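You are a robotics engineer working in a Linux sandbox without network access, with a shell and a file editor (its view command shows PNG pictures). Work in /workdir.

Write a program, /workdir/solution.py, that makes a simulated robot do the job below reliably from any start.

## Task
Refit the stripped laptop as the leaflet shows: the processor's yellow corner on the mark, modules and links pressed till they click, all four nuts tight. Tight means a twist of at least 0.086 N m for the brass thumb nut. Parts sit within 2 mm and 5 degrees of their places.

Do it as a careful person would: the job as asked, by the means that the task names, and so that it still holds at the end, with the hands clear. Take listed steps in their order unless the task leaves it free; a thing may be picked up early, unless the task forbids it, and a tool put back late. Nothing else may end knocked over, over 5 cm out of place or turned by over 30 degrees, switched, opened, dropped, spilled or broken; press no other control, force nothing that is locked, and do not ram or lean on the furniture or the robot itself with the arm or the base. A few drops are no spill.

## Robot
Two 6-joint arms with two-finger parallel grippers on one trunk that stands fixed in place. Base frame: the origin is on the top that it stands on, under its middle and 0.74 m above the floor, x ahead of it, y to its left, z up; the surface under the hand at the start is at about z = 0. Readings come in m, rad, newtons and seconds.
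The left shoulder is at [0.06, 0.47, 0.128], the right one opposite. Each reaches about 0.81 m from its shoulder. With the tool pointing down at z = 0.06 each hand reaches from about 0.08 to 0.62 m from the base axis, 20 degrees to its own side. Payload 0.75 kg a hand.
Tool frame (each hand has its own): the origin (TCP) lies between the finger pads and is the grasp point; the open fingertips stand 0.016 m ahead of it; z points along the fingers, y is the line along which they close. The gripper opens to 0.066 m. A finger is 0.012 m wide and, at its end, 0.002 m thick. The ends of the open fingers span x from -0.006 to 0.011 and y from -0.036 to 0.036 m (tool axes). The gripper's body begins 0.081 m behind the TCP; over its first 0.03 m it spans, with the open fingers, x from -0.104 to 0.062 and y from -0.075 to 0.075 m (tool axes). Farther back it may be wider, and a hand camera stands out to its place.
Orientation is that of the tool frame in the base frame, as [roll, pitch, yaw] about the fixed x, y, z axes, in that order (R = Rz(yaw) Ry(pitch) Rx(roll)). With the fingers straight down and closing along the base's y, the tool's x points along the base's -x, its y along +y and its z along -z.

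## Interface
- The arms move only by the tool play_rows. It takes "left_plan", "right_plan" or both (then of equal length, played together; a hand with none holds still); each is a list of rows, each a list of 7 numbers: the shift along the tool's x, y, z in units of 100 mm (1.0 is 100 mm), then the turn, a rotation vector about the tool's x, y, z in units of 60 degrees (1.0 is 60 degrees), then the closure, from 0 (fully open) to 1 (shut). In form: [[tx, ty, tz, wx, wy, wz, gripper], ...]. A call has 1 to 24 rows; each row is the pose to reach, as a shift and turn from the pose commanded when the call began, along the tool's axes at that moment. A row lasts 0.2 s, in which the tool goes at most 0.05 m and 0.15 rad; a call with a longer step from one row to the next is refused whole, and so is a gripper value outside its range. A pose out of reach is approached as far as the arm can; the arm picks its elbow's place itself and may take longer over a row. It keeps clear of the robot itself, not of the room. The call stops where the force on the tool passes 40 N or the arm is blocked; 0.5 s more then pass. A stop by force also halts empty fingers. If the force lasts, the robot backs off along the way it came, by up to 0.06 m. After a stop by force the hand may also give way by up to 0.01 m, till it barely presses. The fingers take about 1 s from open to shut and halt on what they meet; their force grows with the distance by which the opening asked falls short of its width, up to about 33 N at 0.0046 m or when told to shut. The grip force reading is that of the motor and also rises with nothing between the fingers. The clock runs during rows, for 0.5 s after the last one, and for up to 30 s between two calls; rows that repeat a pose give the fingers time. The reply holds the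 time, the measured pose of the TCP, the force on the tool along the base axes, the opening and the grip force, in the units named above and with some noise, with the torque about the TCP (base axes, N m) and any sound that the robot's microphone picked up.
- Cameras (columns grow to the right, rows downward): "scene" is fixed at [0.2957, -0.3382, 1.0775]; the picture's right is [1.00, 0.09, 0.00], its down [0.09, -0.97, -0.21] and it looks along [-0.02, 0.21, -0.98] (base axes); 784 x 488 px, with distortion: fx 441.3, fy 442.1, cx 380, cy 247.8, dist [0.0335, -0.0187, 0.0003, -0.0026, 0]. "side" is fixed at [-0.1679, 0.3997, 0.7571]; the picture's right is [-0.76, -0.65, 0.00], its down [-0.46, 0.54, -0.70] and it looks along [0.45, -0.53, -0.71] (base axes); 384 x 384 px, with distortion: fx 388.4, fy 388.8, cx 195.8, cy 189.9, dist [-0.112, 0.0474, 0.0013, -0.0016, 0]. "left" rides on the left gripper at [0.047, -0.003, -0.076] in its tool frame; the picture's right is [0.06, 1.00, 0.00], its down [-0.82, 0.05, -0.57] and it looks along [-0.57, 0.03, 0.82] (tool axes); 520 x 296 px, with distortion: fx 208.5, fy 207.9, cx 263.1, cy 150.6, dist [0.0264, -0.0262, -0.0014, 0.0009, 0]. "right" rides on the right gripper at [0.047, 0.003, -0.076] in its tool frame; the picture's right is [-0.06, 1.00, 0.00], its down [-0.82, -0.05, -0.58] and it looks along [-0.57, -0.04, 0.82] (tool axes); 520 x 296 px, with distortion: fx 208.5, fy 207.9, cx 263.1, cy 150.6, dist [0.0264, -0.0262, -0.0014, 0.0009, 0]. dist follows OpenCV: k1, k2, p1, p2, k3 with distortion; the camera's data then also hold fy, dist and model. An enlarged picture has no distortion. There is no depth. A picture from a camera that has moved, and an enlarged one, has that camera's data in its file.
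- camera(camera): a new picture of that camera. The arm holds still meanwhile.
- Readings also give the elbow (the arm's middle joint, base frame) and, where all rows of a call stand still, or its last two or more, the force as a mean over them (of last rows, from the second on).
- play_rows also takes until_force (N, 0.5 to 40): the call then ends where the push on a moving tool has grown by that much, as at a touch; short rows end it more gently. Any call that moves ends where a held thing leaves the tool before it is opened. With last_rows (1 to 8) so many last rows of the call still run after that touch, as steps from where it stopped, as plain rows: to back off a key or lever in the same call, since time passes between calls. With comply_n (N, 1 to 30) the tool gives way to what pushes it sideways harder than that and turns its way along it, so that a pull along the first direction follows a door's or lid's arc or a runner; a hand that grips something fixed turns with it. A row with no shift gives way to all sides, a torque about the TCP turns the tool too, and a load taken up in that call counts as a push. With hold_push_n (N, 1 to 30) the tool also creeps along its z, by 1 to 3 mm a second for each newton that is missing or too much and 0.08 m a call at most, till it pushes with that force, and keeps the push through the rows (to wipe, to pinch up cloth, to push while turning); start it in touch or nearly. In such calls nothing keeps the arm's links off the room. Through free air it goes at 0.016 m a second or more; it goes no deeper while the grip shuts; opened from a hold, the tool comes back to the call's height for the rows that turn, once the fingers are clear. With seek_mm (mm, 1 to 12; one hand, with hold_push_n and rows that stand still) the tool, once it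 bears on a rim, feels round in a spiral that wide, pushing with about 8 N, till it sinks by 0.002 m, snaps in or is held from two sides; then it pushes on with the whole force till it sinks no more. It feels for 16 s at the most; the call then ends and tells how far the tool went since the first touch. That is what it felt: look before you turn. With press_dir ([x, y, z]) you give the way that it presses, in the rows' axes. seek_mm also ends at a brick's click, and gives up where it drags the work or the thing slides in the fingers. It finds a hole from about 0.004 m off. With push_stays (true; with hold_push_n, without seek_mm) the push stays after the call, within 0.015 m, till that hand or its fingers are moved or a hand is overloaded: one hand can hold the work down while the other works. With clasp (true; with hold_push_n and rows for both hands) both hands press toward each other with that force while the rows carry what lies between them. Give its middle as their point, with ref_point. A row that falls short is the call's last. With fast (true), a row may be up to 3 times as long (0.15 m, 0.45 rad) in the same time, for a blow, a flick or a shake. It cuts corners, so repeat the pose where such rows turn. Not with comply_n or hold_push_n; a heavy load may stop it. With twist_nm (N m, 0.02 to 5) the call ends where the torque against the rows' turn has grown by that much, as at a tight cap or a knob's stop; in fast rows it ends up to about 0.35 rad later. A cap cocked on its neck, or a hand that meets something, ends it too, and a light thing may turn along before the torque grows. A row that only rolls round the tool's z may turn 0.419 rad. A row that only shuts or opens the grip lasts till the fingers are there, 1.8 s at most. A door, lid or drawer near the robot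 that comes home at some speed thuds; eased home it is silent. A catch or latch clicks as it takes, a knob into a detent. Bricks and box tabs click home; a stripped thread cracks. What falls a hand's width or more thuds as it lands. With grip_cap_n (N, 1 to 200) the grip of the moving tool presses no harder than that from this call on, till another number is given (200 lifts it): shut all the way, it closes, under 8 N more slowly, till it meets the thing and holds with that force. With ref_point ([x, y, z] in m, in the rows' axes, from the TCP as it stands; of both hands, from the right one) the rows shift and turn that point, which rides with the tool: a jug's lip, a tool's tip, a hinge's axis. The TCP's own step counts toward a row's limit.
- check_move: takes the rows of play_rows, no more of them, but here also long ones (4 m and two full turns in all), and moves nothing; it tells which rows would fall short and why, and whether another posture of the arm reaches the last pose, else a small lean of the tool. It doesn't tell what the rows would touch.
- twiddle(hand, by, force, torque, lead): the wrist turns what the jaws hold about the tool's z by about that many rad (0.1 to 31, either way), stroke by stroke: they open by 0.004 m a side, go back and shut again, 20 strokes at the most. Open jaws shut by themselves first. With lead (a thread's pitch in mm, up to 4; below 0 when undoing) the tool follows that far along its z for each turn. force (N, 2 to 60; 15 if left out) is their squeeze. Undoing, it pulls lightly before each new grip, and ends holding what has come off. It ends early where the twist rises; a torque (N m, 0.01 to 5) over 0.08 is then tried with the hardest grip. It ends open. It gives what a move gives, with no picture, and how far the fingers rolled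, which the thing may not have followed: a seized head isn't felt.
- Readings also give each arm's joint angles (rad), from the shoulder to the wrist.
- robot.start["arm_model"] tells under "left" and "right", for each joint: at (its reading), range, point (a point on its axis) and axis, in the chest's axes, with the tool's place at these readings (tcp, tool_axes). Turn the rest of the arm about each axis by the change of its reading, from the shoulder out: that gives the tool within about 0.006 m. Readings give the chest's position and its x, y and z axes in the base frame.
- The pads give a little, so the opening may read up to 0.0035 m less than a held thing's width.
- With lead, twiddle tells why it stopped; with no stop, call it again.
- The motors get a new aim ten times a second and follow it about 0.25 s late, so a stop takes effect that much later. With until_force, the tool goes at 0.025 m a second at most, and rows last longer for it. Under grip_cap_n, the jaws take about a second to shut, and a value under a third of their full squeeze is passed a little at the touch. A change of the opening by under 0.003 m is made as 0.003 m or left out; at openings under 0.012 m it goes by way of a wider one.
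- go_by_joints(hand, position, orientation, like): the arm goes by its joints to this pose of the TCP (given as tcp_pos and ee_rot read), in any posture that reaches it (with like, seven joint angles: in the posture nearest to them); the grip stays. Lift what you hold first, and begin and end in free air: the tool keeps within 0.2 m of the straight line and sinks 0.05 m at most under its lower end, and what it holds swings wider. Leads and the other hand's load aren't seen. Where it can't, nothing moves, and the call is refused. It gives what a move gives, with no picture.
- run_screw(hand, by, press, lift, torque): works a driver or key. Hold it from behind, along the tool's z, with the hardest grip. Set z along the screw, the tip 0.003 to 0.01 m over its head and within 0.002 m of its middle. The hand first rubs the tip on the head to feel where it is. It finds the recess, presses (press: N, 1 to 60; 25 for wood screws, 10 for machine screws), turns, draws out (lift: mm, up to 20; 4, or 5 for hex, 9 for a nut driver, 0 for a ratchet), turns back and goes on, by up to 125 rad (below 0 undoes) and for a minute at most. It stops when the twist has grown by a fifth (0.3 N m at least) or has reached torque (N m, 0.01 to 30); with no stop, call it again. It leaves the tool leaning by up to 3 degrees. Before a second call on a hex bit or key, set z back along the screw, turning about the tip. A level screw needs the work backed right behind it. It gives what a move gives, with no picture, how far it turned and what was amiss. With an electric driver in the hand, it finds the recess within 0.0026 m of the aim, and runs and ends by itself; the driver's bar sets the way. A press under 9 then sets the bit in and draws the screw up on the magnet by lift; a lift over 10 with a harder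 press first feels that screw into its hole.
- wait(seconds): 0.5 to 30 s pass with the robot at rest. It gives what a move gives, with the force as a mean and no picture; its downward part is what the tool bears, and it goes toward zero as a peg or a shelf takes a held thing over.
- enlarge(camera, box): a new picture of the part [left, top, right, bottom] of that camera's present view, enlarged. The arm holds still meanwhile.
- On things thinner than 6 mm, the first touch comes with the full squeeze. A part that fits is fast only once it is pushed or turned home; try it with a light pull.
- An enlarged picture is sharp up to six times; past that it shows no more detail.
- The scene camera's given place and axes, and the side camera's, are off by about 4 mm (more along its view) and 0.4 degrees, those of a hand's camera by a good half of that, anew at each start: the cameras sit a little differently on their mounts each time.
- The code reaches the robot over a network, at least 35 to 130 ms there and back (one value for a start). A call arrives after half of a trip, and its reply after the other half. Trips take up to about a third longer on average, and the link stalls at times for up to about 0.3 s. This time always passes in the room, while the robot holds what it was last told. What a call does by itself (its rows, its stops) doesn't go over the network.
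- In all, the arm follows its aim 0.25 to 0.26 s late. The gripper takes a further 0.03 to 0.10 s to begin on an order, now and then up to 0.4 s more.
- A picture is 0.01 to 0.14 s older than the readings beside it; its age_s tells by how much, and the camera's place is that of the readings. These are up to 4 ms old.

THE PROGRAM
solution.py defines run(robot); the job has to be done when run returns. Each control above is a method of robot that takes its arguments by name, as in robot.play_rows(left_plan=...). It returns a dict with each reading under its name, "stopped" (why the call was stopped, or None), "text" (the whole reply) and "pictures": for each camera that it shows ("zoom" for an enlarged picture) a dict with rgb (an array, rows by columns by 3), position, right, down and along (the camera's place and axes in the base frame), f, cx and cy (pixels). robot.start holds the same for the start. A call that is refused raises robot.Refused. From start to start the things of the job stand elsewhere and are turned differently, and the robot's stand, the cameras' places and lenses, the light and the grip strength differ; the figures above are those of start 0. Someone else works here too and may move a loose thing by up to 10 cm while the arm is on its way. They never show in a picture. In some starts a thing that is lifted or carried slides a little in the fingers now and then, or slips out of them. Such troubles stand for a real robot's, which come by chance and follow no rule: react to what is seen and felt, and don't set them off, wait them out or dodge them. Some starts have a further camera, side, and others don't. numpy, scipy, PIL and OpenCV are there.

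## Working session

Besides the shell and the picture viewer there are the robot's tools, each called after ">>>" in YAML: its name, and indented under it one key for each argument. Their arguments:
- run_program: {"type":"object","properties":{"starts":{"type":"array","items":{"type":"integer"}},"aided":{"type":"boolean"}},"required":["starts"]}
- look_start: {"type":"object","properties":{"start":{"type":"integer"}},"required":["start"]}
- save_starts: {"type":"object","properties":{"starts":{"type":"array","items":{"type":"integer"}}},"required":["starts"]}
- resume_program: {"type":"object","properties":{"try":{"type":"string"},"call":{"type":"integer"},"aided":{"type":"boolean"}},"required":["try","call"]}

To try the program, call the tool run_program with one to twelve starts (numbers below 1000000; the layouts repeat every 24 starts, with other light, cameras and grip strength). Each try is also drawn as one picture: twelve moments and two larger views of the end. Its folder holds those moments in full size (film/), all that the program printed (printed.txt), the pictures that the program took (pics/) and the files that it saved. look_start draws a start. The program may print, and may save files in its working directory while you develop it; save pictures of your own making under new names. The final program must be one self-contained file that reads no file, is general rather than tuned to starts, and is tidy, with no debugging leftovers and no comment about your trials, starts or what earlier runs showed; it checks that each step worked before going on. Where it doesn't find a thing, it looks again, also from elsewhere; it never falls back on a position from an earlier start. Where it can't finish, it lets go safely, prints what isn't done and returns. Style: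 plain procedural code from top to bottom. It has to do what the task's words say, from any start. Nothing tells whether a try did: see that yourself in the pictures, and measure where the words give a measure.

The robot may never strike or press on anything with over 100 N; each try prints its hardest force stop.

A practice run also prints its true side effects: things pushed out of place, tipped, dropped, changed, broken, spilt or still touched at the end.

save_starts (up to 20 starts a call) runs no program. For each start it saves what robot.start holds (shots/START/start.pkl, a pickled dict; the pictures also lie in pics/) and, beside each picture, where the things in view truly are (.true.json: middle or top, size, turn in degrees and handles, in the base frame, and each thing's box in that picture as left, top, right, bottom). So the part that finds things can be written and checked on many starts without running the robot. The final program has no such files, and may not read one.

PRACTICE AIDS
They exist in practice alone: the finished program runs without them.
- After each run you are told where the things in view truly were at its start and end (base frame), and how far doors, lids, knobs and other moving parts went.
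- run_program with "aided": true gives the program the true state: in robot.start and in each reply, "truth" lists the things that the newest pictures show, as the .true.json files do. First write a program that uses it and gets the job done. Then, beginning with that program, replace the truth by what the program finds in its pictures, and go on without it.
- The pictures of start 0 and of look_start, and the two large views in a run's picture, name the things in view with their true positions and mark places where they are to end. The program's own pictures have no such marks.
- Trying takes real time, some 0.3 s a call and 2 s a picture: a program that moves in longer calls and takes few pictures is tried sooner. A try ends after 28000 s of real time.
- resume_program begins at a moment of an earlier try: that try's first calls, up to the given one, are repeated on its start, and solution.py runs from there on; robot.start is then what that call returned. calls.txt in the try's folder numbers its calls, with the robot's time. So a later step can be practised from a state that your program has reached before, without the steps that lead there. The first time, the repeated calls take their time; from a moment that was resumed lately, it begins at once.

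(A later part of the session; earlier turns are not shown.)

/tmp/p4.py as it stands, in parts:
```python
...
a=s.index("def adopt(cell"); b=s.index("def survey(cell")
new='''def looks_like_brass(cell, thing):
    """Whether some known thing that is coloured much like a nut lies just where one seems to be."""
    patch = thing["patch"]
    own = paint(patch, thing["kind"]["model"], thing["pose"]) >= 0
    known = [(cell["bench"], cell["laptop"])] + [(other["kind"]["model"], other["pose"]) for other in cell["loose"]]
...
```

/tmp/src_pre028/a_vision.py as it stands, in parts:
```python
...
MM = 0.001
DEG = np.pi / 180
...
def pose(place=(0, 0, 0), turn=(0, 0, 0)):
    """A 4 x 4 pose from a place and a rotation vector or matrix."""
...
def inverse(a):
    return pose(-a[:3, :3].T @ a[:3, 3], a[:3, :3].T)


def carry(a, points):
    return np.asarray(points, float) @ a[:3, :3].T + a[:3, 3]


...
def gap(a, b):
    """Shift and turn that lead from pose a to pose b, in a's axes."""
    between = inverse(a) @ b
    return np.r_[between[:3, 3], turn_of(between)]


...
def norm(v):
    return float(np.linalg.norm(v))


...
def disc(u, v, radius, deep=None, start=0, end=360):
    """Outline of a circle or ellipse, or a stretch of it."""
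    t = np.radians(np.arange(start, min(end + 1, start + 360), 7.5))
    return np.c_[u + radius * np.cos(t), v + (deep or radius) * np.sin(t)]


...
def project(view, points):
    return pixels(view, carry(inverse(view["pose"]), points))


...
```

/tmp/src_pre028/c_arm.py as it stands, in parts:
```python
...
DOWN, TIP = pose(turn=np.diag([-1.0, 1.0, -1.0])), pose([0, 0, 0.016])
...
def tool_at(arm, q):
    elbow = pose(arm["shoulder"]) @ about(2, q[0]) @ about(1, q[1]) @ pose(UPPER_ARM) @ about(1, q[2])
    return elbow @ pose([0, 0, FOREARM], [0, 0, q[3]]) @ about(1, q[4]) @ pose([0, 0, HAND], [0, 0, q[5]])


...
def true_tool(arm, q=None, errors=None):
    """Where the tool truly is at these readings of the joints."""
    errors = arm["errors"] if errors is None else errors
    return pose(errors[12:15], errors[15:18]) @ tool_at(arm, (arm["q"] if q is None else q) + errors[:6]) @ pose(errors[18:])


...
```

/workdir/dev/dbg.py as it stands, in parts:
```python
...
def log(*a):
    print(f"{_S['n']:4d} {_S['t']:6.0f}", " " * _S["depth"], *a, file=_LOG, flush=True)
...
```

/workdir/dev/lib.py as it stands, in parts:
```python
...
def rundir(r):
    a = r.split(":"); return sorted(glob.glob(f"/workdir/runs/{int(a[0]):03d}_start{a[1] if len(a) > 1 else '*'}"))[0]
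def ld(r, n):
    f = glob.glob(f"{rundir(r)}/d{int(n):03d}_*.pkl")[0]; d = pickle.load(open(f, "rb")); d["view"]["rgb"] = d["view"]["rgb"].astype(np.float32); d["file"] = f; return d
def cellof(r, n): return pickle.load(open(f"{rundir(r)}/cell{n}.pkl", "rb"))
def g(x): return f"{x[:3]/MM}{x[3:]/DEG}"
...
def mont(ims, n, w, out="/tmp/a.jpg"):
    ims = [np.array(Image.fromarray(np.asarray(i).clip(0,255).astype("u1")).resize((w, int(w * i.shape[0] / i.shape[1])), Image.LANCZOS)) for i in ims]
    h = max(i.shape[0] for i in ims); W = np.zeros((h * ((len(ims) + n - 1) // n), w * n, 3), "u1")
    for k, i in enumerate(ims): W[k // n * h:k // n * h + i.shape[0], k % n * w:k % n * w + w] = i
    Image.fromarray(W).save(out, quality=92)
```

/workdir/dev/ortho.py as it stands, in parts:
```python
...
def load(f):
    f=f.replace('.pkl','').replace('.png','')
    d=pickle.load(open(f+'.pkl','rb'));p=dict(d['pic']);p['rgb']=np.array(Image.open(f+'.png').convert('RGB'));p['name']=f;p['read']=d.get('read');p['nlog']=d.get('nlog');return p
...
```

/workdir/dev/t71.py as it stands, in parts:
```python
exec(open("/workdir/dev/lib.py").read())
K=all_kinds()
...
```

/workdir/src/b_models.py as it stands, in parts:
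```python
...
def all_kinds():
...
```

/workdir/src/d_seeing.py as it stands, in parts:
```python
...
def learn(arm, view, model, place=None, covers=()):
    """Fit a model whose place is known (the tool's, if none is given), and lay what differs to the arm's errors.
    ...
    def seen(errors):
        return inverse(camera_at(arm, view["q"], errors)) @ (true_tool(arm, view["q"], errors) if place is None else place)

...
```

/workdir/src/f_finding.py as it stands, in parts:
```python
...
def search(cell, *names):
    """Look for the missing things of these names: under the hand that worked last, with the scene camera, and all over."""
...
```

View /tmp/a.jpg

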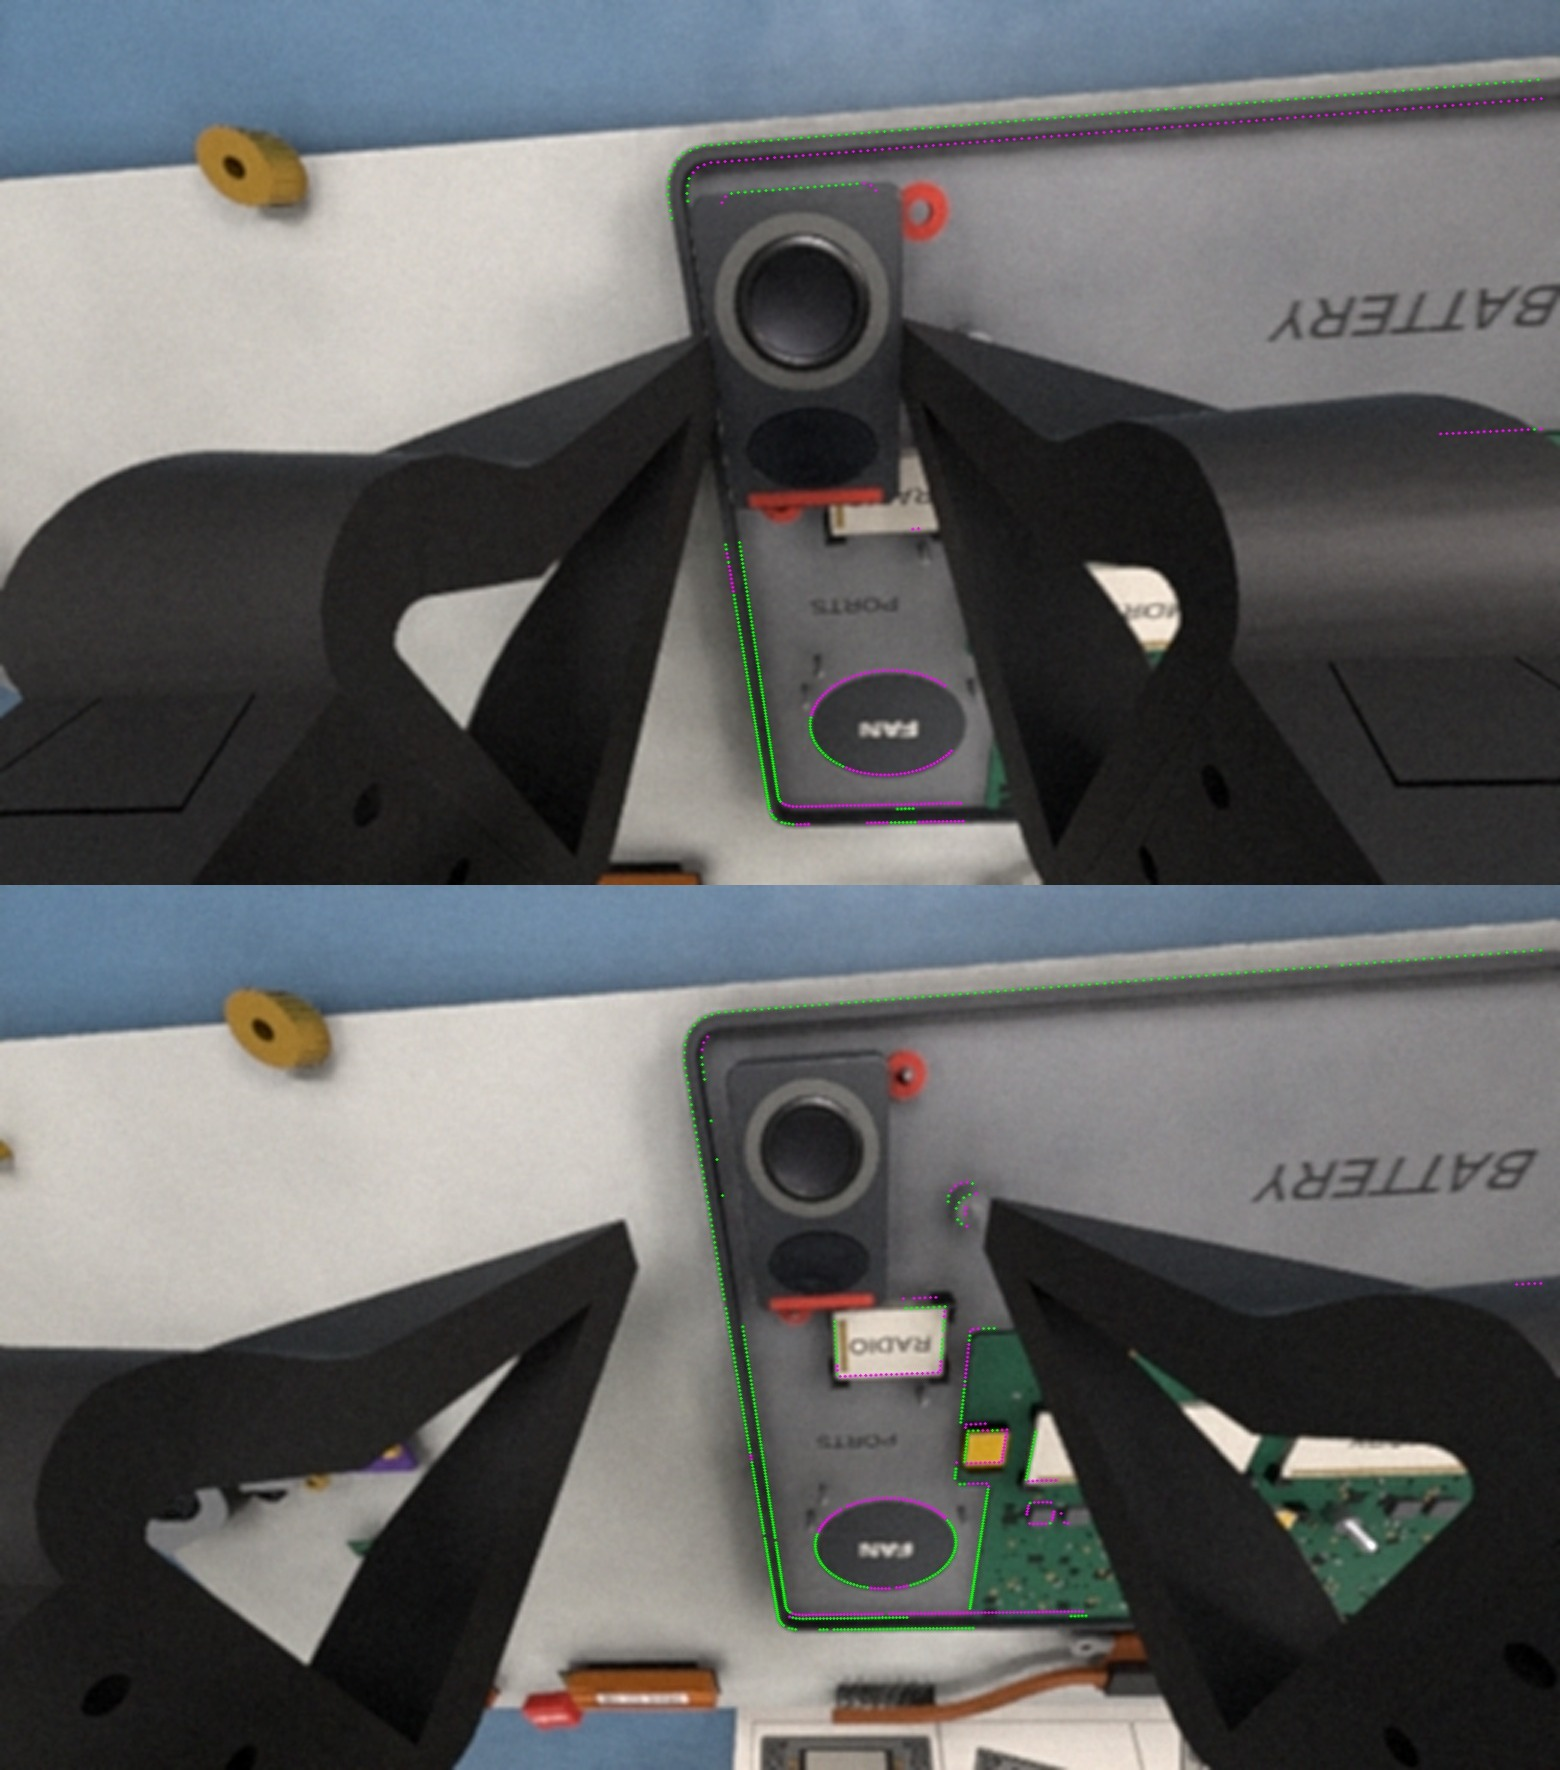

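```bash
cd /workdir && cat > dev/t72.py <<'EOF'
exec(open("/workdir/dev/lib.py").read())
K=all_kinds()
r=sys.argv[1]; c=cellof(r,sys.argv[2])
_fit=fit
def fit(views,model,guess,doubt,search,covers=(),prior=None):
    o=_fit(views,model,guess,doubt,search,covers,prior)
    tip=inverse(prior)@true_tool(arm,v["q"])@TIP
    print("   fit",g(gap(prior,guess)),f"{search/MM:.1f} -> tip",(carry(inverse(prior)@o[0],tip[:3,3])-tip[:3,3])/MM,gap(prior,o[0])[3:]/DEG,f"{o[1]:.2f}")
    return o
for n in sys.argv[3:]:
    d=ld(r,n); v=d["view"]; arm=next(a for a in c["arms"] if a["hand"]==d["hand"])
    cov=[(next(k for nm,k in K.items() if nm.replace(" ","")==a)["model"],t) for a,t in d["cov"]]
    print(n, learn(arm,v,c["bench"],c["laptop"],cov))
EOF
python dev/t72.py 29:47 176 59; grep -h "learn" runs/029_start*/log.txt | python -c "
import sys,re,numpy as np
R=[]
for l in sys.stdin:
    m=re.search(r'^\s*(\d+).*learn (\w+) (\w+) share (\S+) tip moved \[(.*?)\]',l)
    if m and int(m[1])>70: R.append((np.linalg.norm(list(map(float,m[5].split()))[:2]),float(m[4]),m[3]=='True'))
R=np.array(R); print(len(R),(R[:,2]==0).sum(),np.histogram(R[:,0],[0,.3,.6,1,1.5,2,3,5,50])[0],np.percentile(R[:,1],[1,5,25,50,75]))
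"; for d in runs/029_start*; do grep -H "learn" $d/log.txt | python -c "
import sys,re,numpy as np
for l in sys.stdin:
    m=re.search(r':\s*(\d+).*learn (\w+) (\w+) share (\S+) tip moved \[(.*?)\]',l)
    if m and int(m[1])>70 and (np.linalg.norm(list(map(float,m[5].split()))[:2])>1.5 or m[3]=='False'): print(l[5:].replace('/log.txt','').rstrip())
"; done
```

```text
   fit [0. 0. 0.][0. 0. 0.] 2.5 -> tip [-0.1 -0.1  0.7] [-0.1 -0.   0.1] 0.75
   fit [ 2.6 -0.3  0.5][-0.1 -0.   0.1] 2.0 -> tip [-0.  -0.1  0.6] [-0.1 -0.   0.1] 0.75
   fit [-2.8 -0.4  0.5][-0.1 -0.   0.1] 2.0 -> tip [-0.  -0.1  0.6] [-0.1 -0.   0.1] 0.75
   fit [-0.1  2.3  0.5][-0.1 -0.   0.1] 2.0 -> tip [ 0.3  2.3 -0.6] [-0.1 -0.   0.1] 0.87
   fit [-0.1 -3.1  0.5][-0.1 -0.   0.1] 2.0 -> tip [-0.  -0.1  0.6] [-0.1 -0.   0.1] 0.75
59 True
795 0 [527 207  45  10   0   6   0   0] [0.52 0.55 0.63 0.69 0.75]
029_start47: 201    271    learn right True share 0.82 tip moved [2.4 0.3 0.1][-0.  -0.   0.1] d059_learn
029_start47: 624    623    learn right True share 0.80 tip moved [-2.4 -0.2  0.4][ 0.1 -0.  -0.1] d138_learn
029_start47: 645    643    learn right True share 0.87 tip moved [2.3 0.1 0.2][-0.  -0.   0.1] d143_learn
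029_start47: 732    713    learn right True share 0.79 tip moved [-2.6 -0.2  0.3][ 0.1 -0.  -0. ] d159_learn
029_start47: 753    733    learn right True share 0.84 tip moved [ 2.6 -0.4  0.2][-0.  0. -0.] d164_learn
029_start47: 985    943    learn right True share 0.80 tip moved [-2.4 -0.1  0.4][ 0. -0. -0.] d209_learn
```

```bash
cd /workdir && awk '$1>=190 && $1<=208' runs/029_start48/fine.txt | cut -c1-230; grep -E "^ *(18[6-9]|19[0-9]|20[0-7]) " runs/029_start48/log.txt | cut -c1-200; grep calibrated runs/029_start48/log.txt runs/029_start57/log.txt; python - <<'EOF'
exec(open("/workdir/dev/lib.py").read())
ims=[]
for n in (56,60,72,74,77,93):
    d=ld("29:48",n); v=d["view"]; T=d["T"]
    for e in ((8,33),(-21,-24)):
        p=project(v,carry(T,[e[0]*MM,e[1]*MM,3.1*MM])); S=10; h=24
        M=np.array([[S,0,S*(h-p[0])],[0,S,S*(h-p[1])]])
        im=cv2.warpAffine((255*(v["rgb"]/255)**0.7).astype("u1"),M,(2*h*S,2*h*S),flags=cv2.INTER_CUBIC)
        for rr in (2,4.6):
            q=project(v,carry(T,np.c_[disc(*e,rr),np.full(48,3.1)]*MM))
            for x in q[::2]: cv2.circle(im,tuple(((x-p+h)*S).astype(int).tolist()),2,(0,255,0),-1)
        ims.append(im)
mont(ims[::2]+ims[1::2],6,320)
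EOF
```

```text
191 steer r 1 off [ 0.2 -0.2 12.6] rot [0.1 0.2 0.2] F [ 0.4  0.8 -0.1] dcmd [ -6.4  -0.6   5.9   6.9 -10.1  -2.8] dq [ -5.5   0.8   8.4   3.3 -12.    3.7] lead [-7.8  2.  -3.3  0.2 -3.7 -3.8]
192 steer r 1 off [ 0.2 -0.3  9.1] rot [-0.2 -0.2  0.2] F [-0.2 -0.1  1.3] dcmd [ -0.5  10.3   4.   -0.  -11.9  -1.3] dq [-2.3 14.2 -0.2  2.4 -5.6 -2.8] lead [ -6.   -2.    0.9  -2.3 -10.   -2.3]
193 steer r 1 off [1.  0.8 6.7] rot [-0.1 -0.1  0.2] F [0.  0.3 1.9] dcmd [  0.7   6.5   6.7  -2.9 -15.2   3. ] dq [  0.1   8.3   2.3  -2.7 -13.9   3.5] lead [ -5.3  -3.7   5.2  -2.5 -11.3  -2.8]
194 steer r 1 off [0.8 0.4 3.7] rot [-0.1 -0.   0.3] F [0.6 0.7 1.9] dcmd [  0.7   6.4   7.8  -2.8 -14.6   3. ] dq [ -0.6   6.    6.8  -2.1 -13.2   4.8] lead [ -4.1  -3.4   6.3  -3.2 -12.7  -4.7]
195 steer r 1 off [0.4 0.  0.6] rot [0.2 0.1 0.1] F [ 0.3 -0.5  2.1] dcmd [  1.    7.3   6.9  -3.  -14.3   2.5] dq [ -0.2   3.1  10.6  -2.3 -18.7  -0.4] lead [-2.9  0.9  2.6 -3.9 -8.4 -1.7]
196 lower r 1 off [-0.3 -0.4  9.5] rot [ 0.1  0.1 -0.1] F [0.1 1.  0.8] dcmd [ 1.   7.6  3.  -2.6 -8.5  3.5] dq [ 2.2  4.8  5.6 -3.3 -8.7  2.1] lead [-4.   3.7  0.  -3.2 -8.2 -0.4]
197 lower r 1 off [0.2 0.1 8.5] rot [ 0.3  0.1 -0.2] F [-2.5 -2.8 11.6] dcmd [  0.    6.9   3.9  -2.2 -10.6   3.1] dq [-1.   3.6  0.9 -0.8 -7.  -0.7] lead [ -3.    7.    3.1  -4.6 -11.8   3.4]
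201 steer r 1 off [ 0.7  0.4 10.5] rot [ 0.2 -0.1  0.2] F [-0.1  0.2  1.2] dcmd [  4.8  20.6  18.7 -14.7 -17.4  17.1] dq [  0.1   2.4   7.4  -0.2 -14.3  -2.2] lead [ 1.6 -1.7 -0.6 -8.1 -2.   7.7]
202 steer r 1 off [1.2 1.3 6.9] rot [ 0.2 -0.  -0.1] F [0.1 0.1 3.1] dcmd [ 3.2  6.8  5.  -5.4 -9.   6.1] dq [  1.   12.2   3.4  -4.3 -15.6   1.4] lead [ 3.8 -7.1  1.1 -9.2  4.7 12.3]
203 steer r 1 off [ 1.4 -0.5  4.8] rot [-0.1  0.   0.2] F [-0.2 -1.   1.1] dcmd [ 1.7  4.2  5.2 -3.3 -7.4  5.8] dq [-1.   4.4  4.8 -6.6 -4.2  9. ] lead [ 6.5 -7.3  1.5 -5.9  1.5  9.1]
204 steer r 1 off [ 0.4 -0.8  3.2] rot [-0.4  0.   0.2] F [0.7 0.2 1.8] dcmd [  2.2   5.4   5.   -1.3 -10.3   3.2] dq [ 5.5  4.6  2.3 -5.  -1.3 10. ] lead [ 3.1 -6.5  4.2 -2.1 -7.6  2.3]
205 steer r 1 off [-0.5 -0.1 -0.6] rot [-0.4  0.1  0.1] F [0.1 0.1 2.4] dcmd [ -0.3   6.4   5.8  -0.  -14.6   0.1] dq [  5.1  10.1   6.3  -3.9 -15.4   8.4] lead [ -2.3 -10.1   3.6   1.7  -6.8  -6. ]
206 lower r 1 off [-0.2  0.4  8.9] rot [ 0.1  0.  -0.4] F [0.  0.7 1.4] dcmd [ -2.6   5.7   5.1   0.5 -13.5  -1.9] dq [ -5.    2.1   5.5   5.3 -15.7 -16.3] lead [ 0.1 -6.5  3.1 -3.1 -4.6  8.3]
207 lower r 1 off [0.3 1.3 8.6] rot [ 0.4  0.1 -0.4] F [-1.5 -2.5 12.5] dcmd [  0.    6.9   3.9  -2.3 -10.6   3.2] dq [-1.4  0.7  0.8  1.8 -6.8 -2.4] lead [ 1.6 -0.3  6.3 -7.2 -8.4 14. ]
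 186    240   take -> True
 188    247    travel None off [-0.6  1.1  1.6] rot [ 0.3  0.2 -0.2] F [-0.4  0.8  2.3]
 189    247    learn right True share 0.81 tip moved [0.  0.2 0.1][ 0. -0. -0.] d055_learn
 190    247    match redspeaker [134.9 -76.4 42.8 h0.4 t0.6] s0.62 d [0.  0.8 0.5][ 0.2 -0.4  0.1] d056_redspeaker
 195    251    steer True 5 off [0.4 0.  0.6] rot [0.2 0.1 0.1] F [ 0.3 -0.5  2.1]
 197    253    lower 2 off [0.2 0.1 8.5] rot [ 0.3  0.1 -0.2] F [-2.5 -2.8 11.6]
 198    254    travel None off [ 0.8  0.2 -0.1] rot [-0.2  0.   0.3] F [ 0.  -0.5 -3.8]
 199    254    learn right True share 0.84 tip moved [ 0.2 -0.   0.2][ 0. -0. -0.] d057_learn
 200    254    match redspeaker [135.5 -76.1 40.9 h-0.4 t0.2] s0.62 d [-0.  -0.   0.1][-0.2  0.2 -0. ] d058_redspeaker
 205    258    steer True 5 off [-0.5 -0.1 -0.6] rot [-0.4  0.1  0.1] F [0.1 0.1 2.4]
 207    260    lower 2 off [0.3 1.3 8.6] rot [ 0.4  0.1 -0.4] F [-1.5 -2.5 12.5]
runs/029_start48/log.txt:  36     68  calibrated True [ 12.3  -3.1  -1.4 -43.9  -0.8 -26.4   0.6  -1.9   1.8  -1.2  -5.6  -6.9  -0.5  -3.2   0.6  -0.3   1.8   5.5   0.3   0.8  -0.6]
runs/029_start48/log.txt:  58    102  calibrated True [-3.   3.3 -4.  19.6 -0.2 -4.1 -0.8 -1.8 -2.3  1.   0.5 -0.6  0.7 -5.6 -0.  -2.2 -1.6 -1.1  1.9  1.1 -0. ]
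runs/029_start57/log.txt:  33     66  calibrated True [ -7.9   3.1  -6.5  41.   39.8 -40.8  -1.1   1.8   0.3  -1.9  -3.6  -2.5   7.3  -5.2   0.3  -0.6   2.7  -9.6   0.4  -0.   -0.2]
runs/029_start57/log.txt:  55     99  calibrated True [-7.9  1.2  7.   7.7 19.5 11.1  2.  -2.2 -3.8  3.3 -1.8 -3.9  7.  -5.6  0.6 -2.2 -2.4  1.9  1.3  1.  -0.1]
```

View /tmp/a.jpg

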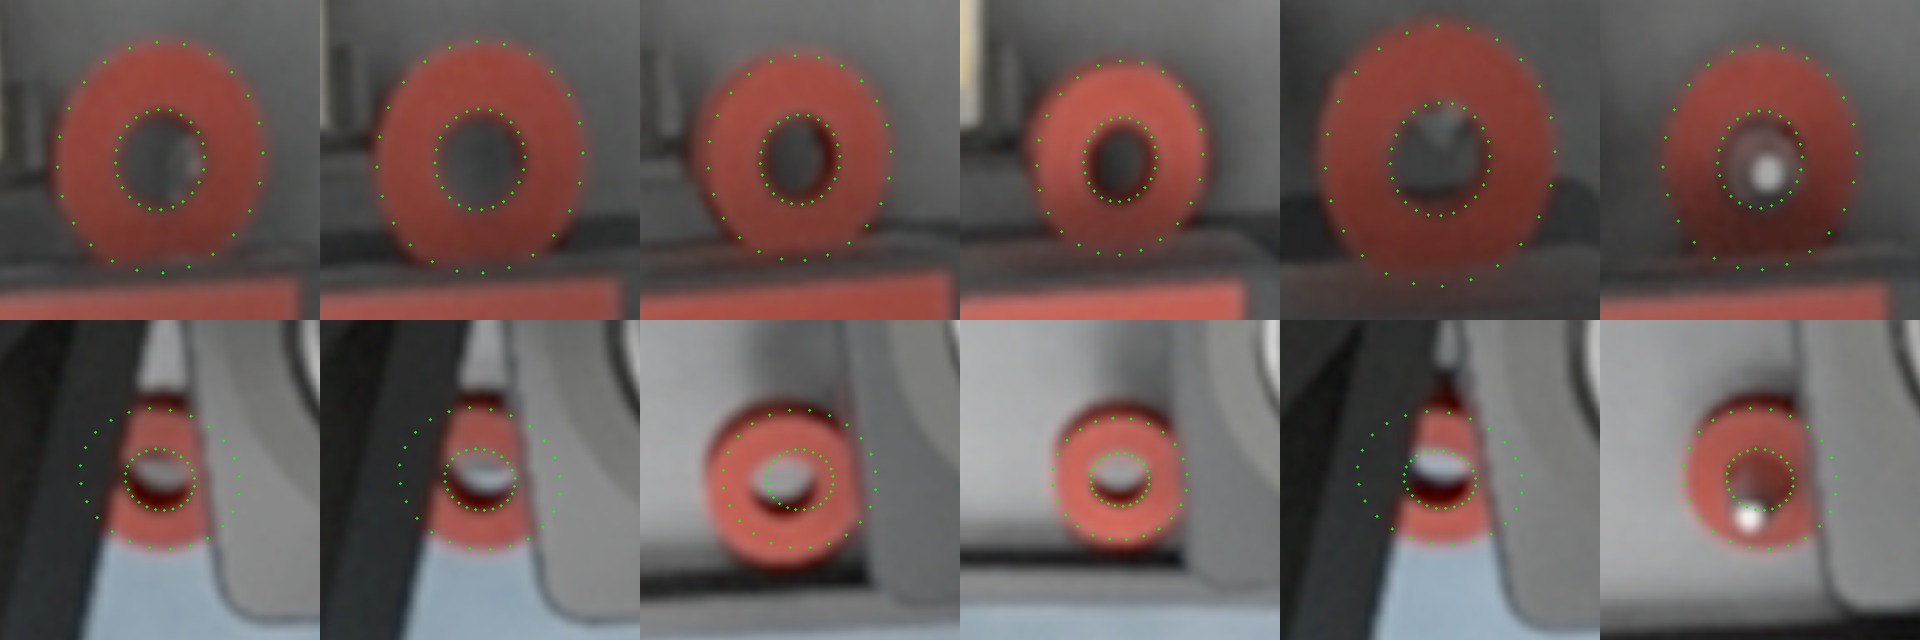

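```bash
cd /workdir && cat > dev/t73.py <<'EOF'
exec(open("/workdir/dev/lib.py").read())
import re
for r in sys.argv[1:]:
    P=pickle.load(open(rundir(r)+"/plays.pkl","rb")); ns=np.array([p[0] for p in P])
    c=cellof(r,sorted(int(f.split("cell")[1][:-4]) for f in glob.glob(rundir(r)+"/cell*.pkl"))[0])
    for l in open(rundir(r)+"/log.txt"):
        m=re.search(r"^\s*(\d+).*match (\w+).* d(\d+)_",l)
        if m and m[2]!="other" and int(m[1])<320:
            n=int(m[1]); d=ld(r,m[3]); p=P[np.flatnonzero(ns<n)[-1]]; arm=next(a for a in c["arms"] if a["hand"]==p[2])
            print(r,n,m[2],p[2],p[7].round(2).tolist(),(d["view"]["q"]-p[7])*1000,((true_tool(arm,d["view"]["q"])@TIP-true_tool(arm,p[7])@TIP)[:3,3])/MM)
EOF
python dev/t73.py 29:48
```

```text
29:48 132 bluespeaker left [-1.24, 0.44, 1.61, -0.05, 1.44, -0.58] [-0.5  0.8  1.3 -0.3  0.7 -1.3] [-0.4  0.5 -0.5]
29:48 148 bluespeaker left [-1.16, 0.34, 1.76, -0.29, 0.6, -2.45] [ 2.5  2.1 -2.  -3.5 -1.2  4.5] [ 1.3 -0.4 -0.2]
29:48 165 bluespeaker left [-1.17, 0.34, 1.76, -0.27, 0.62, -2.47] [ 3.4  0.9 -3.2 -0.3  1.1  2.4] [ 1.9 -0.2  0.6]
29:48 165 bluespeaker left [-1.17, 0.34, 1.76, -0.27, 0.62, -2.47] [ 3.4  0.9 -3.2 -0.3  1.1  2.4] [ 1.9 -0.2  0.6]
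29:48 175 redspeaker right [0.39, -0.09, 2.32, 0.05, 1.07, 0.29] [-1.5  2.5 -1.6 -0.3 -0.2 -0.8] [ 0.6 -0.2 -0.3]
29:48 190 redspeaker right [0.99, -0.23, 2.43, -0.21, 0.85, -2.04] [ 9.6  3.2 -0.7 -5.  -4.6 12.6] [-0.7  2.1 -0.4]
29:48 200 redspeaker right [0.98, -0.23, 2.43, -0.21, 0.84, -2.03] [10.5  2.7 -1.2 -3.9 -2.9 13. ] [-1.1  2.2 -0.2]
29:48 210 redspeaker right [0.99, -0.23, 2.43, -0.21, 0.84, -2.04] [11.1  2.6 -2.1 -2.3 -1.5 11.7] [-1.4  2.5 -0. ]
29:48 220 redspeaker right [0.99, -0.23, 2.44, -0.21, 0.84, -2.03] [10.7  2.2 -1.2 -3.9 -2.8 12.1] [-1.1  2.3 -0.1]
29:48 230 redspeaker right [0.99, -0.23, 2.44, -0.22, 0.84, -2.03] [ 9.7  2.6 -2.1 -3.7 -1.6 11.5] [-0.9  2.2  0. ]
29:48 240 redspeaker right [0.99, -0.23, 2.44, -0.22, 0.84, -2.02] [ 9.5  1.8 -3.4 -2.8 -0.6  8.9] [-0.8  2.5  0.5]
29:48 252 redspeaker right [1.0, -0.23, 2.43, -0.24, 0.85, -2.0] [ 8.5  1.6 -3.2  0.6 -3.4  6.4] [-0.8  3.1  0.5]
29:48 262 redspeaker right [1.0, -0.24, 2.44, -0.24, 0.84, -2.0] [10.2  3.6 -2.9 -4.4 -2.1 12.7] [-0.7  2.5  0. ]
29:48 277 redspeaker right [1.02, -0.28, 2.42, -0.25, 0.89, -1.98] [ 8.5  3.7 -1.5 -4.1 -3.9 10.2] [-0.6  2.2 -0.3]
29:48 277 redspeaker right [1.02, -0.28, 2.42, -0.25, 0.89, -1.98] [ 8.5  3.7 -1.5 -4.1 -3.9 10.2] [-0.6  2.2 -0.3]
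29:48 284 redspeaker right [0.82, -0.33, 2.5, 0.08, 0.75, -2.4] [10.7  0.9  1.3 -4.2 -8.7 13.3] [-0.7  2.1 -0.3]
29:48 298 redspeaker right [0.87, -0.18, 2.35, -0.02, 0.96, -2.27] [12.7  6.4 -6.5 -6.6  2.6 15.5] [-0.6  2.4 -0. ]
29:48 311 redspeaker right [0.88, -0.18, 2.37, -0.03, 0.94, -2.25] [ 8.8  1.7 -2.1 -0.1 -3.3  8.4] [-0.8  2.5  0.1]
```

```bash
cd /workdir && cat > dev/t74.py <<'EOF'
exec(open("/workdir/dev/lib.py").read())
import re
from scipy.optimize import least_squares
for r in sys.argv[1:]:
    P=pickle.load(open(rundir(r)+"/plays.pkl","rb")); ns=np.array([p[0] for p in P])
    c=cellof(r,sorted(int(f.split("cell")[1][:-4]) for f in glob.glob(rundir(r)+"/cell*.pkl"))[0])
    D={"left":[],"right":[]}; seen=set()
    for l in open(rundir(r)+"/log.txt"):
        m=re.search(r"^\s*(\d+).*(match|learn|recognise) (\w+).* d(\d+)_",l)
        if m and m[3]!="other" and int(m[1])>62 and m[1] not in seen:
            seen.add(m[1]); n=int(m[1]); d=ld(r,m[4]); p=P[np.flatnonzero(ns<n)[-1]]; arm=next(a for a in c["arms"] if a["hand"]==p[2])
            if "q" in d["view"] and n-p[0]<=2: D[p[2]].append((tool_at(arm,p[7]),tool_at(arm,d["view"]["q"])))
    for h,L in D.items():
        def res(x):
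            return np.array([gap(pose(b[:3,3]*0)@pose(a[:3,3]+x[:3],pose(turn=x[3:6])[:3,:3]@a[:3,:3])@pose(x[6:9],x[9:])@TIP,b@TIP)*[1,1,1,.1,.1,.1] for a,b in L]).ravel()
        s=least_squares(lambda x:np.r_[res(x),0.01*x],np.zeros(12),loss="soft_l1",f_scale=3e-4)
        r0=res(np.zeros(12)).reshape(-1,6); r1=res(s.x).reshape(-1,6)
        print(r,h,len(L),"before",np.sqrt((r0**2).mean(0))*1000,"after",(np.sqrt((r1**2).mean(0))*1000).round(2).tolist(),"world",s.x[:3]*1000,s.x[3:6]*1000,"tool",s.x[6:9]*1000,s.x[9:]*1000,flush=True)
EOF
python dev/t74.py 29:48 29:57 29:47 29:40 29:41 29:70
```

```text
29:48 left 18 before [1.3 1.5 0.6 0.2 0.3 0.1] after [0.22, 0.21, 0.4, 0.09, 0.08, 0.05] world [0.8 0.7 0.2] [ 1.1 -1.1 -3.8] tool [ 0.8 -1.   0.5] [ 2.4  2.1 -4.4]
29:48 right 102 before [0.7 1.7 0.4 0.2 0.3 0.1] after [0.19, 0.18, 0.32, 0.12, 0.08, 0.08] world [-0.3  1.  -0.6] [ 0.9 -1.8 -0.1] tool [-0.6 -1.3 -0.5] [ 1.5  1.3 -0.9]
29:57 left 70 before [1.2 0.6 0.4 0.2 0.2 0.1] after [0.22, 0.2, 0.33, 0.09, 0.07, 0.06] world [0.9 0.1 0.1] [-0.5 -1.6 -1.5] tool [ 0.9 -0.1  0. ] [-1.   2.2 -1.7]
29:57 right 119 before [0.5 1.3 0.4 0.2 0.2 0.1] after [0.21, 0.21, 0.28, 0.07, 0.08, 0.06] world [ 0.2  0.8 -0.5] [-0.4 -1.8 -0.7] tool [ 0.3 -1.  -0.4] [-0.9  1.1 -0.8]
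29:47 left 57 before [1.2 0.8 0.6 0.1 0.2 0.1] after [0.22, 0.17, 0.4, 0.08, 0.09, 0.08] world [-1.  -0.1  0.3] [-1.2  0.6 -0.3] tool [-1.2 -0.2  0.5] [-1.2 -1.8  0.7]
29:47 right 246 before [0.6 0.6 0.3 0.1 0.1 0.1] after [0.21, 0.21, 0.31, 0.1, 0.09, 0.08] world [-0.2 -1.  -0.6] [-0.9  0.4  1.3] tool [-0.1  0.8 -0.5] [-0.9 -0.3  1.8]
29:40 left 63 before [0.7 0.8 0.5 0.2 0.2 0.2] after [0.24, 0.28, 0.4, 0.14, 0.09, 0.1] world [ 0.1 -0.7  0.4] [ 0.3 -1.9  0.6] tool [0.  0.7 0.5] [-0.8  1.4  1.2]
29:40 right 138 before [0.7 0.9 0.3 0.2 0.3 0.1] after [0.19, 0.2, 0.29, 0.09, 0.08, 0.07] world [ 0.9 -0.2 -0.5] [ 0.2 -2.  -1.1] tool [ 0.6  0.4 -0.6] [ 0.4  2.4 -1.3]
29:41 left 64 before [0.6 0.6 0.4 0.1 0.1 0.1] after [0.21, 0.21, 0.33, 0.09, 0.07, 0.08] world [ 0.6 -0.4  0.2] [-0.4 -0.5  0.6] tool [0.7 0.1 0.2] [-0.  -0.2  0.4]
29:41 right 120 before [0.7 0.7 0.3 0.1 0.1 0.1] after [0.21, 0.2, 0.29, 0.07, 0.09, 0.05] world [ 0.6  0.4 -0.5] [-0.2 -0.5  0.9] tool [ 0.6 -0.4 -0.3] [-0.5 -0.   1.7]
29:70 left 69 before [0.5 0.4 0.4 0.1 0.2 0.1] after [0.2, 0.2, 0.4, 0.09, 0.08, 0.06] world [-0.5 -0.3  0.1] [1.  0.6 0.1] tool [-0.4  0.4 -0.1] [ 0.8 -1.6  0.5]
29:70 right 92 before [0.5 0.6 0.4 0.2 0.1 0.1] after [0.23, 0.2, 0.38, 0.1, 0.09, 0.07] world [ 0.1 -0.5 -0.5] [ 1.   0.7 -0.2] tool [ 0.2  0.5 -0.6] [ 1.6 -0.8 -0.9]
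```

```bash
cd /workdir && cat start0/pics/000_right.json; ls runs/029_start48/pics | head -8; ls runs/029_start48/pics | wc -l; cat runs/029_start48/pics/$(ls runs/029_start48/pics | grep json | sed -n 40p); head -30 runs/029_start48/calls.txt | cut -c1-200
```

```text
{"position": [0.3124, -0.2105, 0.2946], "right": [0.0563, 0.9983, -0.0094], "down": [0.8239, -0.0411, 0.5653], "along": [0.564, -0.0396, -0.8249], "f": 208.5, "cx": 263.1, "cy": 150.6, "fy": 207.9, "dist": [0.0264, -0.0262, -0.0014, 0.0009, 0], "model": "radial", "age_s": 0.061}000_left.json
000_left.png
000_right.json
000_right.png
000_scene.json
000_scene.png
000_side.json
000_side.png
1646
{"position": [0.053, -0.3503, 1.0296], "right": [0.7471, -0.6647, 0.0], "down": [-0.6188, -0.6955, -0.3651], "along": [0.2427, 0.2727, -0.931], "f": 1959.4, "cx": -428.3, "cy": 309.7, "age_s": 0.082}1 3.4 s play_rows
2 4.2 s go_by_joints
3 6.5 s play_rows
4 7.3 s go_by_joints
5 7.4 s enlarge
6 8.0 s enlarge
7 8.3 s enlarge
8 8.6 s enlarge
9 8.9 s enlarge
10 9.1 s enlarge
11 9.2 s enlarge
12 9.3 s enlarge
13 9.5 s enlarge
14 9.6 s enlarge
15 9.7 s enlarge
16 9.9 s enlarge
17 45.0 s play_rows
18 45.9 s play_rows
19 46.0 s enlarge
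20 46.5 s enlarge
21 48.1 s play_rows
22 49.0 s play_rows
23 49.1 s enlarge
24 55.3 s play_rows
25 57.4 s play_rows
26 58.2 s play_rows
27 58.3 s enlarge
28 60.0 s play_rows
29 60.8 s play_rows
30 60.9 s enlarge
```

```bash
cd /workdir && sed -n '/===== yellow link/,/RESULT yellow/p' runs/029_start41/log.txt | grep -v -E "opening|travel|learn|park|match other|steer" | cut -c1-190 | awk '!/survey/ || ++k%6==0' | head -90
```

```text
1765   2352  ===== yellow link 0
1767   2352    REPLY check_move None {'right hand would fall short': 'row 4, 5, 6, 7, 8, 9, 10 (row 4: joint 6 at its end (1 is at the shoulder); short by 0.035 m and 2.251 rad; another post
1767   2352   plan yellow link [275.8 222.8 7.5 h100.1 t5.3] right lean 28 cost 1.7 final True open 44 hold [-0.  -6.  17.9] goal [96.0 10.0 22.6 h0.0 t0.0] 0s
1772   2366    recognise yellowlink [277.0 224.8 -0.2 h100.7 t0.0] s0.65 d [ 2.1 -1.  -7.7][ 4.4 -2.9  0.6] d224_ryellowlink
1772   2366   spot -> True
1773   2366   plan yellow link [277.0 224.8 -0.2 h100.7 t0.0] right lean -20 cost 1.7 final True open 30 hold [ 0.6  0.  20.1] goal [96.0 10.0 22.6 h0.0 t0.0] 0s
1776   2372    match yellowlink [277.3 225.2 -0.5 h100.7 t0.2] s0.65 d [ 0.4 -0.4 -0.2][-0.   0.2 -0.1] d225_yellowlink
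1788   2383     lower 2 off [ 0.8  0.7 -0.4] rot [-0.2 -0.2 -0.2] F [ 1.4 -0.1  2.5]
1789   2385    grip -> True
1790   2387   take -> True
1794   2393    match yellowlink [96.6 10.7 43.6 h-0.5 t0.7] s0.26 d [0.  0.1 0.2][ 0.   0.7 -0.4] d227_yellowlink
1794   2393    match yellowlink [94.1 10.9 44.5 h-0.1 t9.1] s0.09 d [-2.5  0.2  1.1][ 0.6 -9.1 -0. ] d228_yellowlink
1803   2402    lower 2 off [0.  0.1 1.9] rot [-0.2 -0.1 -0.3] F [0.4 2.8 6.5]
1803   2402   put -> True
1809   2408    match yellowlink [93.8 9.9 23.7 h0.0 t1.0] s0.66 d [-2.2 -0.1  1.1][0. 1. 0.] d230_yellowlink
1809   2408    match yellowlink [93.8 9.9 23.8 h0.0 t1.0] s0.66 d [-2.1 -0.1 -0.7][-0.   1.  -0.4] d231_yellowlink
1809   2408   inspect -> [2.2 1.1 0.  1. ]
1809   2408   settle False true in its socket
1810   2408   plan yellow link [93.8 9.9 23.7 h0.0 t1.0] right lean 10 cost 0.1 final True open 30 hold [ 3.1  0.  18.7] goal [96.0 10.0 22.6 h0.0 t0.0] 0s
1814   2413    recognise yellowlink [94.1 9.8 23.0 h0.2 t1.1] s0.55 d [ 0.3 -0.1 -0.7][-1.  -0.5  0.2] d232_ryellowlink
1814   2413   spot -> True
1815   2413   plan yellow link [94.1 9.8 23.0 h0.2 t1.1] right lean 10 cost 0.0 final True open 30 hold [ 3.1  0.  18.7] goal [96.0 10.0 22.6 h0.0 t0.0] 0s
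1817   2416    match yellowlink [94.2 10.0 22.4 h0.2 t0.7] s0.60 d [ 0.2  0.1 -0.6][ 0.3 -0.4  0. ] d233_yellowlink
1827   2425     lower 1 off [0.6 0.1 0.1] rot [-0.2 -0.  -0. ] F [0.8 0.1 1.4]
1829   2428    grip -> False
1830   2430   take -> False
1831   2430   plan yellow link [94.2 10.0 22.4 h0.2 t0.7] right lean 10 cost 0.0 final True open 30 hold [ 3.1  0.  18.7] goal [96.0 10.0 22.6 h0.0 t0.0] 0s
1834   2434    recognise yellowlink [94.6 10.1 22.1 h0.3 t1.7] s0.51 d [ 0.4  0.2 -0.3][ 1.8 -1.3  0.1] d234_ryellowlink
1834   2434   spot -> True
1835   2434   plan yellow link [94.6 10.1 22.1 h0.3 t1.6] right lean 10 cost 0.0 final True open 30 hold [ 3.1  0.  18.7] goal [96.0 10.0 22.6 h0.0 t0.0] 0s
1837   2436    match yellowlink [94.3 10.4 23.0 h0.3 t1.0] s0.63 d [-0.3  0.3  0.9][-0.2  1.  -0. ] d235_yellowlink
1847   2446     lower 1 off [ 0.4 -0.  -0.2] rot [-0.2  0.   0.2] F [ 1.7 -0.3  2.5]
1849   2449    grip -> False
1850   2451   take -> False
1851   2451   plan yellow link [94.3 10.4 23.0 h0.3 t1.0] right lean 10 cost 0.0 final True open 30 hold [ 3.1  0.  18.7] goal [96.0 10.0 22.6 h0.0 t0.0] 0s
1854   2454    recognise yellowlink [95.1 9.3 21.3 h0.0 t7.0] s0.51 d [ 0.8 -1.1 -1.6][-6.7 -3.9 -0.2] d236_ryellowlink
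1854   2454   spot -> True
1855   2454   plan yellow link [95.1 9.3 21.4 h0.0 t7.0] right lean 10 cost 0.0 final True open 30 hold [ 3.1  0.  18.7] goal [96.0 10.0 22.6 h0.0 t0.0] 0s
1857   2457    match yellowlink [95.4 9.1 21.4 h0.4 t6.6] s0.55 d [ 0.3 -0.2  0. ][0.1 0.6 0.4] d237_yellowlink
1868   2467     lower 1 off [ 0.4 -0.4  0.2] rot [ 0.1 -0.2 -0.2] F [0.3 0.4 1.9]
1870   2471    grip -> False
1871   2473   take -> False
1915   2524    survey 1s d247_survey yellowli0.53 yellowli0.43 yellowli0.42
1943   2572    survey 0s d253_survey yellowli0.53 yellowli0.43 yellowli0.42
1977   2628    survey 0s d259_survey yellowli0.53 yellowli0.43 yellowli0.42
2007   2667    survey 0s d265_survey yellowli0.53 yellowli0.43 yellowli0.42
2033   2709    survey 0s d271_survey yellowli0.53 yellowli0.43 yellowli0.42
2033   2709   search -> False 29s
2076   2753    survey 0s d281_survey yellowli0.42 yellowli0.42 yellowli0.18
2100   2778    survey 0s d287_survey yellowli0.42 yellowli0.42 yellowli0.18
2132   2830    survey 0s d293_survey yellowli0.42 yellowli0.42 yellowli0.18
2158   2873    survey 0s d299_survey yellowli0.52 yellowli0.42 yellowli0.42
2182   2905    survey 0s d305_survey yellowli0.52 yellowli0.42 yellowli0.42
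2182   2905       adopt yellowlink [93.7 14.3 21.5 h-179.8 t10.8] [0.52]
2182   2905   search -> True 25s
2184   2905   plan yellow link [93.7 14.3 21.5 h-179.8 t10.8] right lean 10 cost 0.5 final True open 30 hold [ 3.1  0.  20.7] goal [96.0 10.0 22.6 h0.0 t0.0] 0s
2188   2911    recognise yellowlink [93.2 13.4 20.7 h0.5 t6.3] s0.56 d [ 0.4  1.  -0.6][   3.2    7.7 -179.7] d306_ryellowlink
2188   2911   spot -> True
2189   2911   plan yellow link [93.2 13.4 20.7 h0.5 t6.3] right lean 10 cost 0.3 final True open 30 hold [-3.1  0.  20.7] goal [96.0 10.0 22.6 h0.0 t0.0] 0s
2191   2913    match yellowlink [93.3 12.9 21.7 h0.3 t6.4] s0.46 d [ 0.  -0.4  1.1][ 0.   0.1 -0.3] d307_yellowlink
2200   2922     lower 1 off [ 0.1  0.1 -0.6] rot [ 0.1 -0.   0.2] F [1.4 0.9 1.6]
2201   2923    grip -> True
2202   2925   take -> True
2205   2926    match yellowlink [93.3 10.8 43.4 h-1.1 t1.5] s0.35 d [-2.1  0.2  0.2][ 0.2 -1.7 -1.2] d309_yellowlink
2205   2926    match yellowlink [98.1 10.5 47.8 h0.2 t8.8] s0.06 d [ 2.7 -0.2  4.5][-2.8  8.1  0. ] d310_yellowlink
2220   2940    lower 3 off [-0.2  0.4  0.1] rot [ 0.  -0.  -0.1] F [-0.3  1.2  6. ]
2220   2940   put -> True
2226   2946    match yellowlink [98.5 10.3 23.5 h2.8 t1.4] s0.64 d [2.5 0.3 0.9][-0.2 -1.4  2.8] d312_yellowlink
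2226   2946    match yellowlink [98.5 10.3 23.5 h2.8 t1.4] s0.64 d [2.9 0.5 0.8][-0.2 -1.4  2.7] d313_yellowlink
2226   2946   inspect -> [2.5 0.9 2.8 1.4]
2226   2946   settle False true in its socket
2227   2946   plan yellow link [98.5 10.3 23.5 h2.8 t1.4] right lean 10 cost 0.0 final True open 30 hold [-3.1  0.  18.7] goal [96.0 10.0 22.6 h0.0 t0.0] 0s
2230   2950    recognise yellowlink [98.1 10.3 21.7 h2.9 t0.1] s0.61 d [-0.5  0.1 -1.8][0.2 1.5 0.1] d314_ryellowlink
2230   2950   spot -> True
2231   2950   plan yellow link [98.1 10.3 21.7 h2.9 t0.1] right lean 10 cost 0.0 final True open 30 hold [-3.1  0.  18.7] goal [96.0 10.0 22.6 h0.0 t0.0] 0s
2233   2952    match yellowlink [98.3 10.3 23.2 h2.8 t0.8] s0.66 d [ 0.2 -0.1  1.6][-0.  -0.9 -0.1] d315_yellowlink
2250   2968     lower 1 off [-0.6  0.2  0.8] rot [ 0.1 -0.2  0.2] F [1.2 0.2 2.2]
2251   2970    grip -> True
2252   2972   take -> True
2255   2973    match yellowlink [95.3 10.8 43.2 h0.0 t1.3] s0.47 d [0.  0.1 0.1][ 0.4 -1.3  0. ] d317_yellowlink
2255   2973    match yellowlink [95.4 10.9 43.3 h-0.0 t2.0] s0.47 d [0.1 0.1 0.2][ 0.8 -1.9 -0. ] d318_yellowlink
2264   2981    lower 2 off [-0.9  0.4  0.9] rot [-0.2  0.2  0. ] F [1.1 1.5 6.3]
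2264   2981   put -> True
2270   2988    match yellowlink [96.0 9.9 23.5 h-0.1 t1.4] s0.69 d [ 0.  -0.1  0.9][-0.1 -1.4 -0.1] d320_yellowlink
2270   2988    match yellowlink [96.0 9.9 23.5 h-0.1 t1.4] s0.69 d [ 0.4  0.8 -0. ][ 0.  -1.2 -0.1] d321_yellowlink
2270   2988   inspect -> [0.1 0.9 0.1 1.4]
2281   3000   lower 2 off [0.  0.4 1.2] rot [-0.1 -0.2  0. ] F [-1.1  0.1  9.4]
2282   3001   push 4 None off [0.4 0.5 1.1] rot [ 0.4 -0.2 -0.1] F [-2.5 -2.1 13.4] []
2283   3002     REPLY play_rows None {'heard': 'snap'}
2283   3002   push 4 None off [-0.3 -0.1  0.2] rot [ 0.5 -0.   0. ] F [ 0.1  1.3 17.2] ['snap']
```

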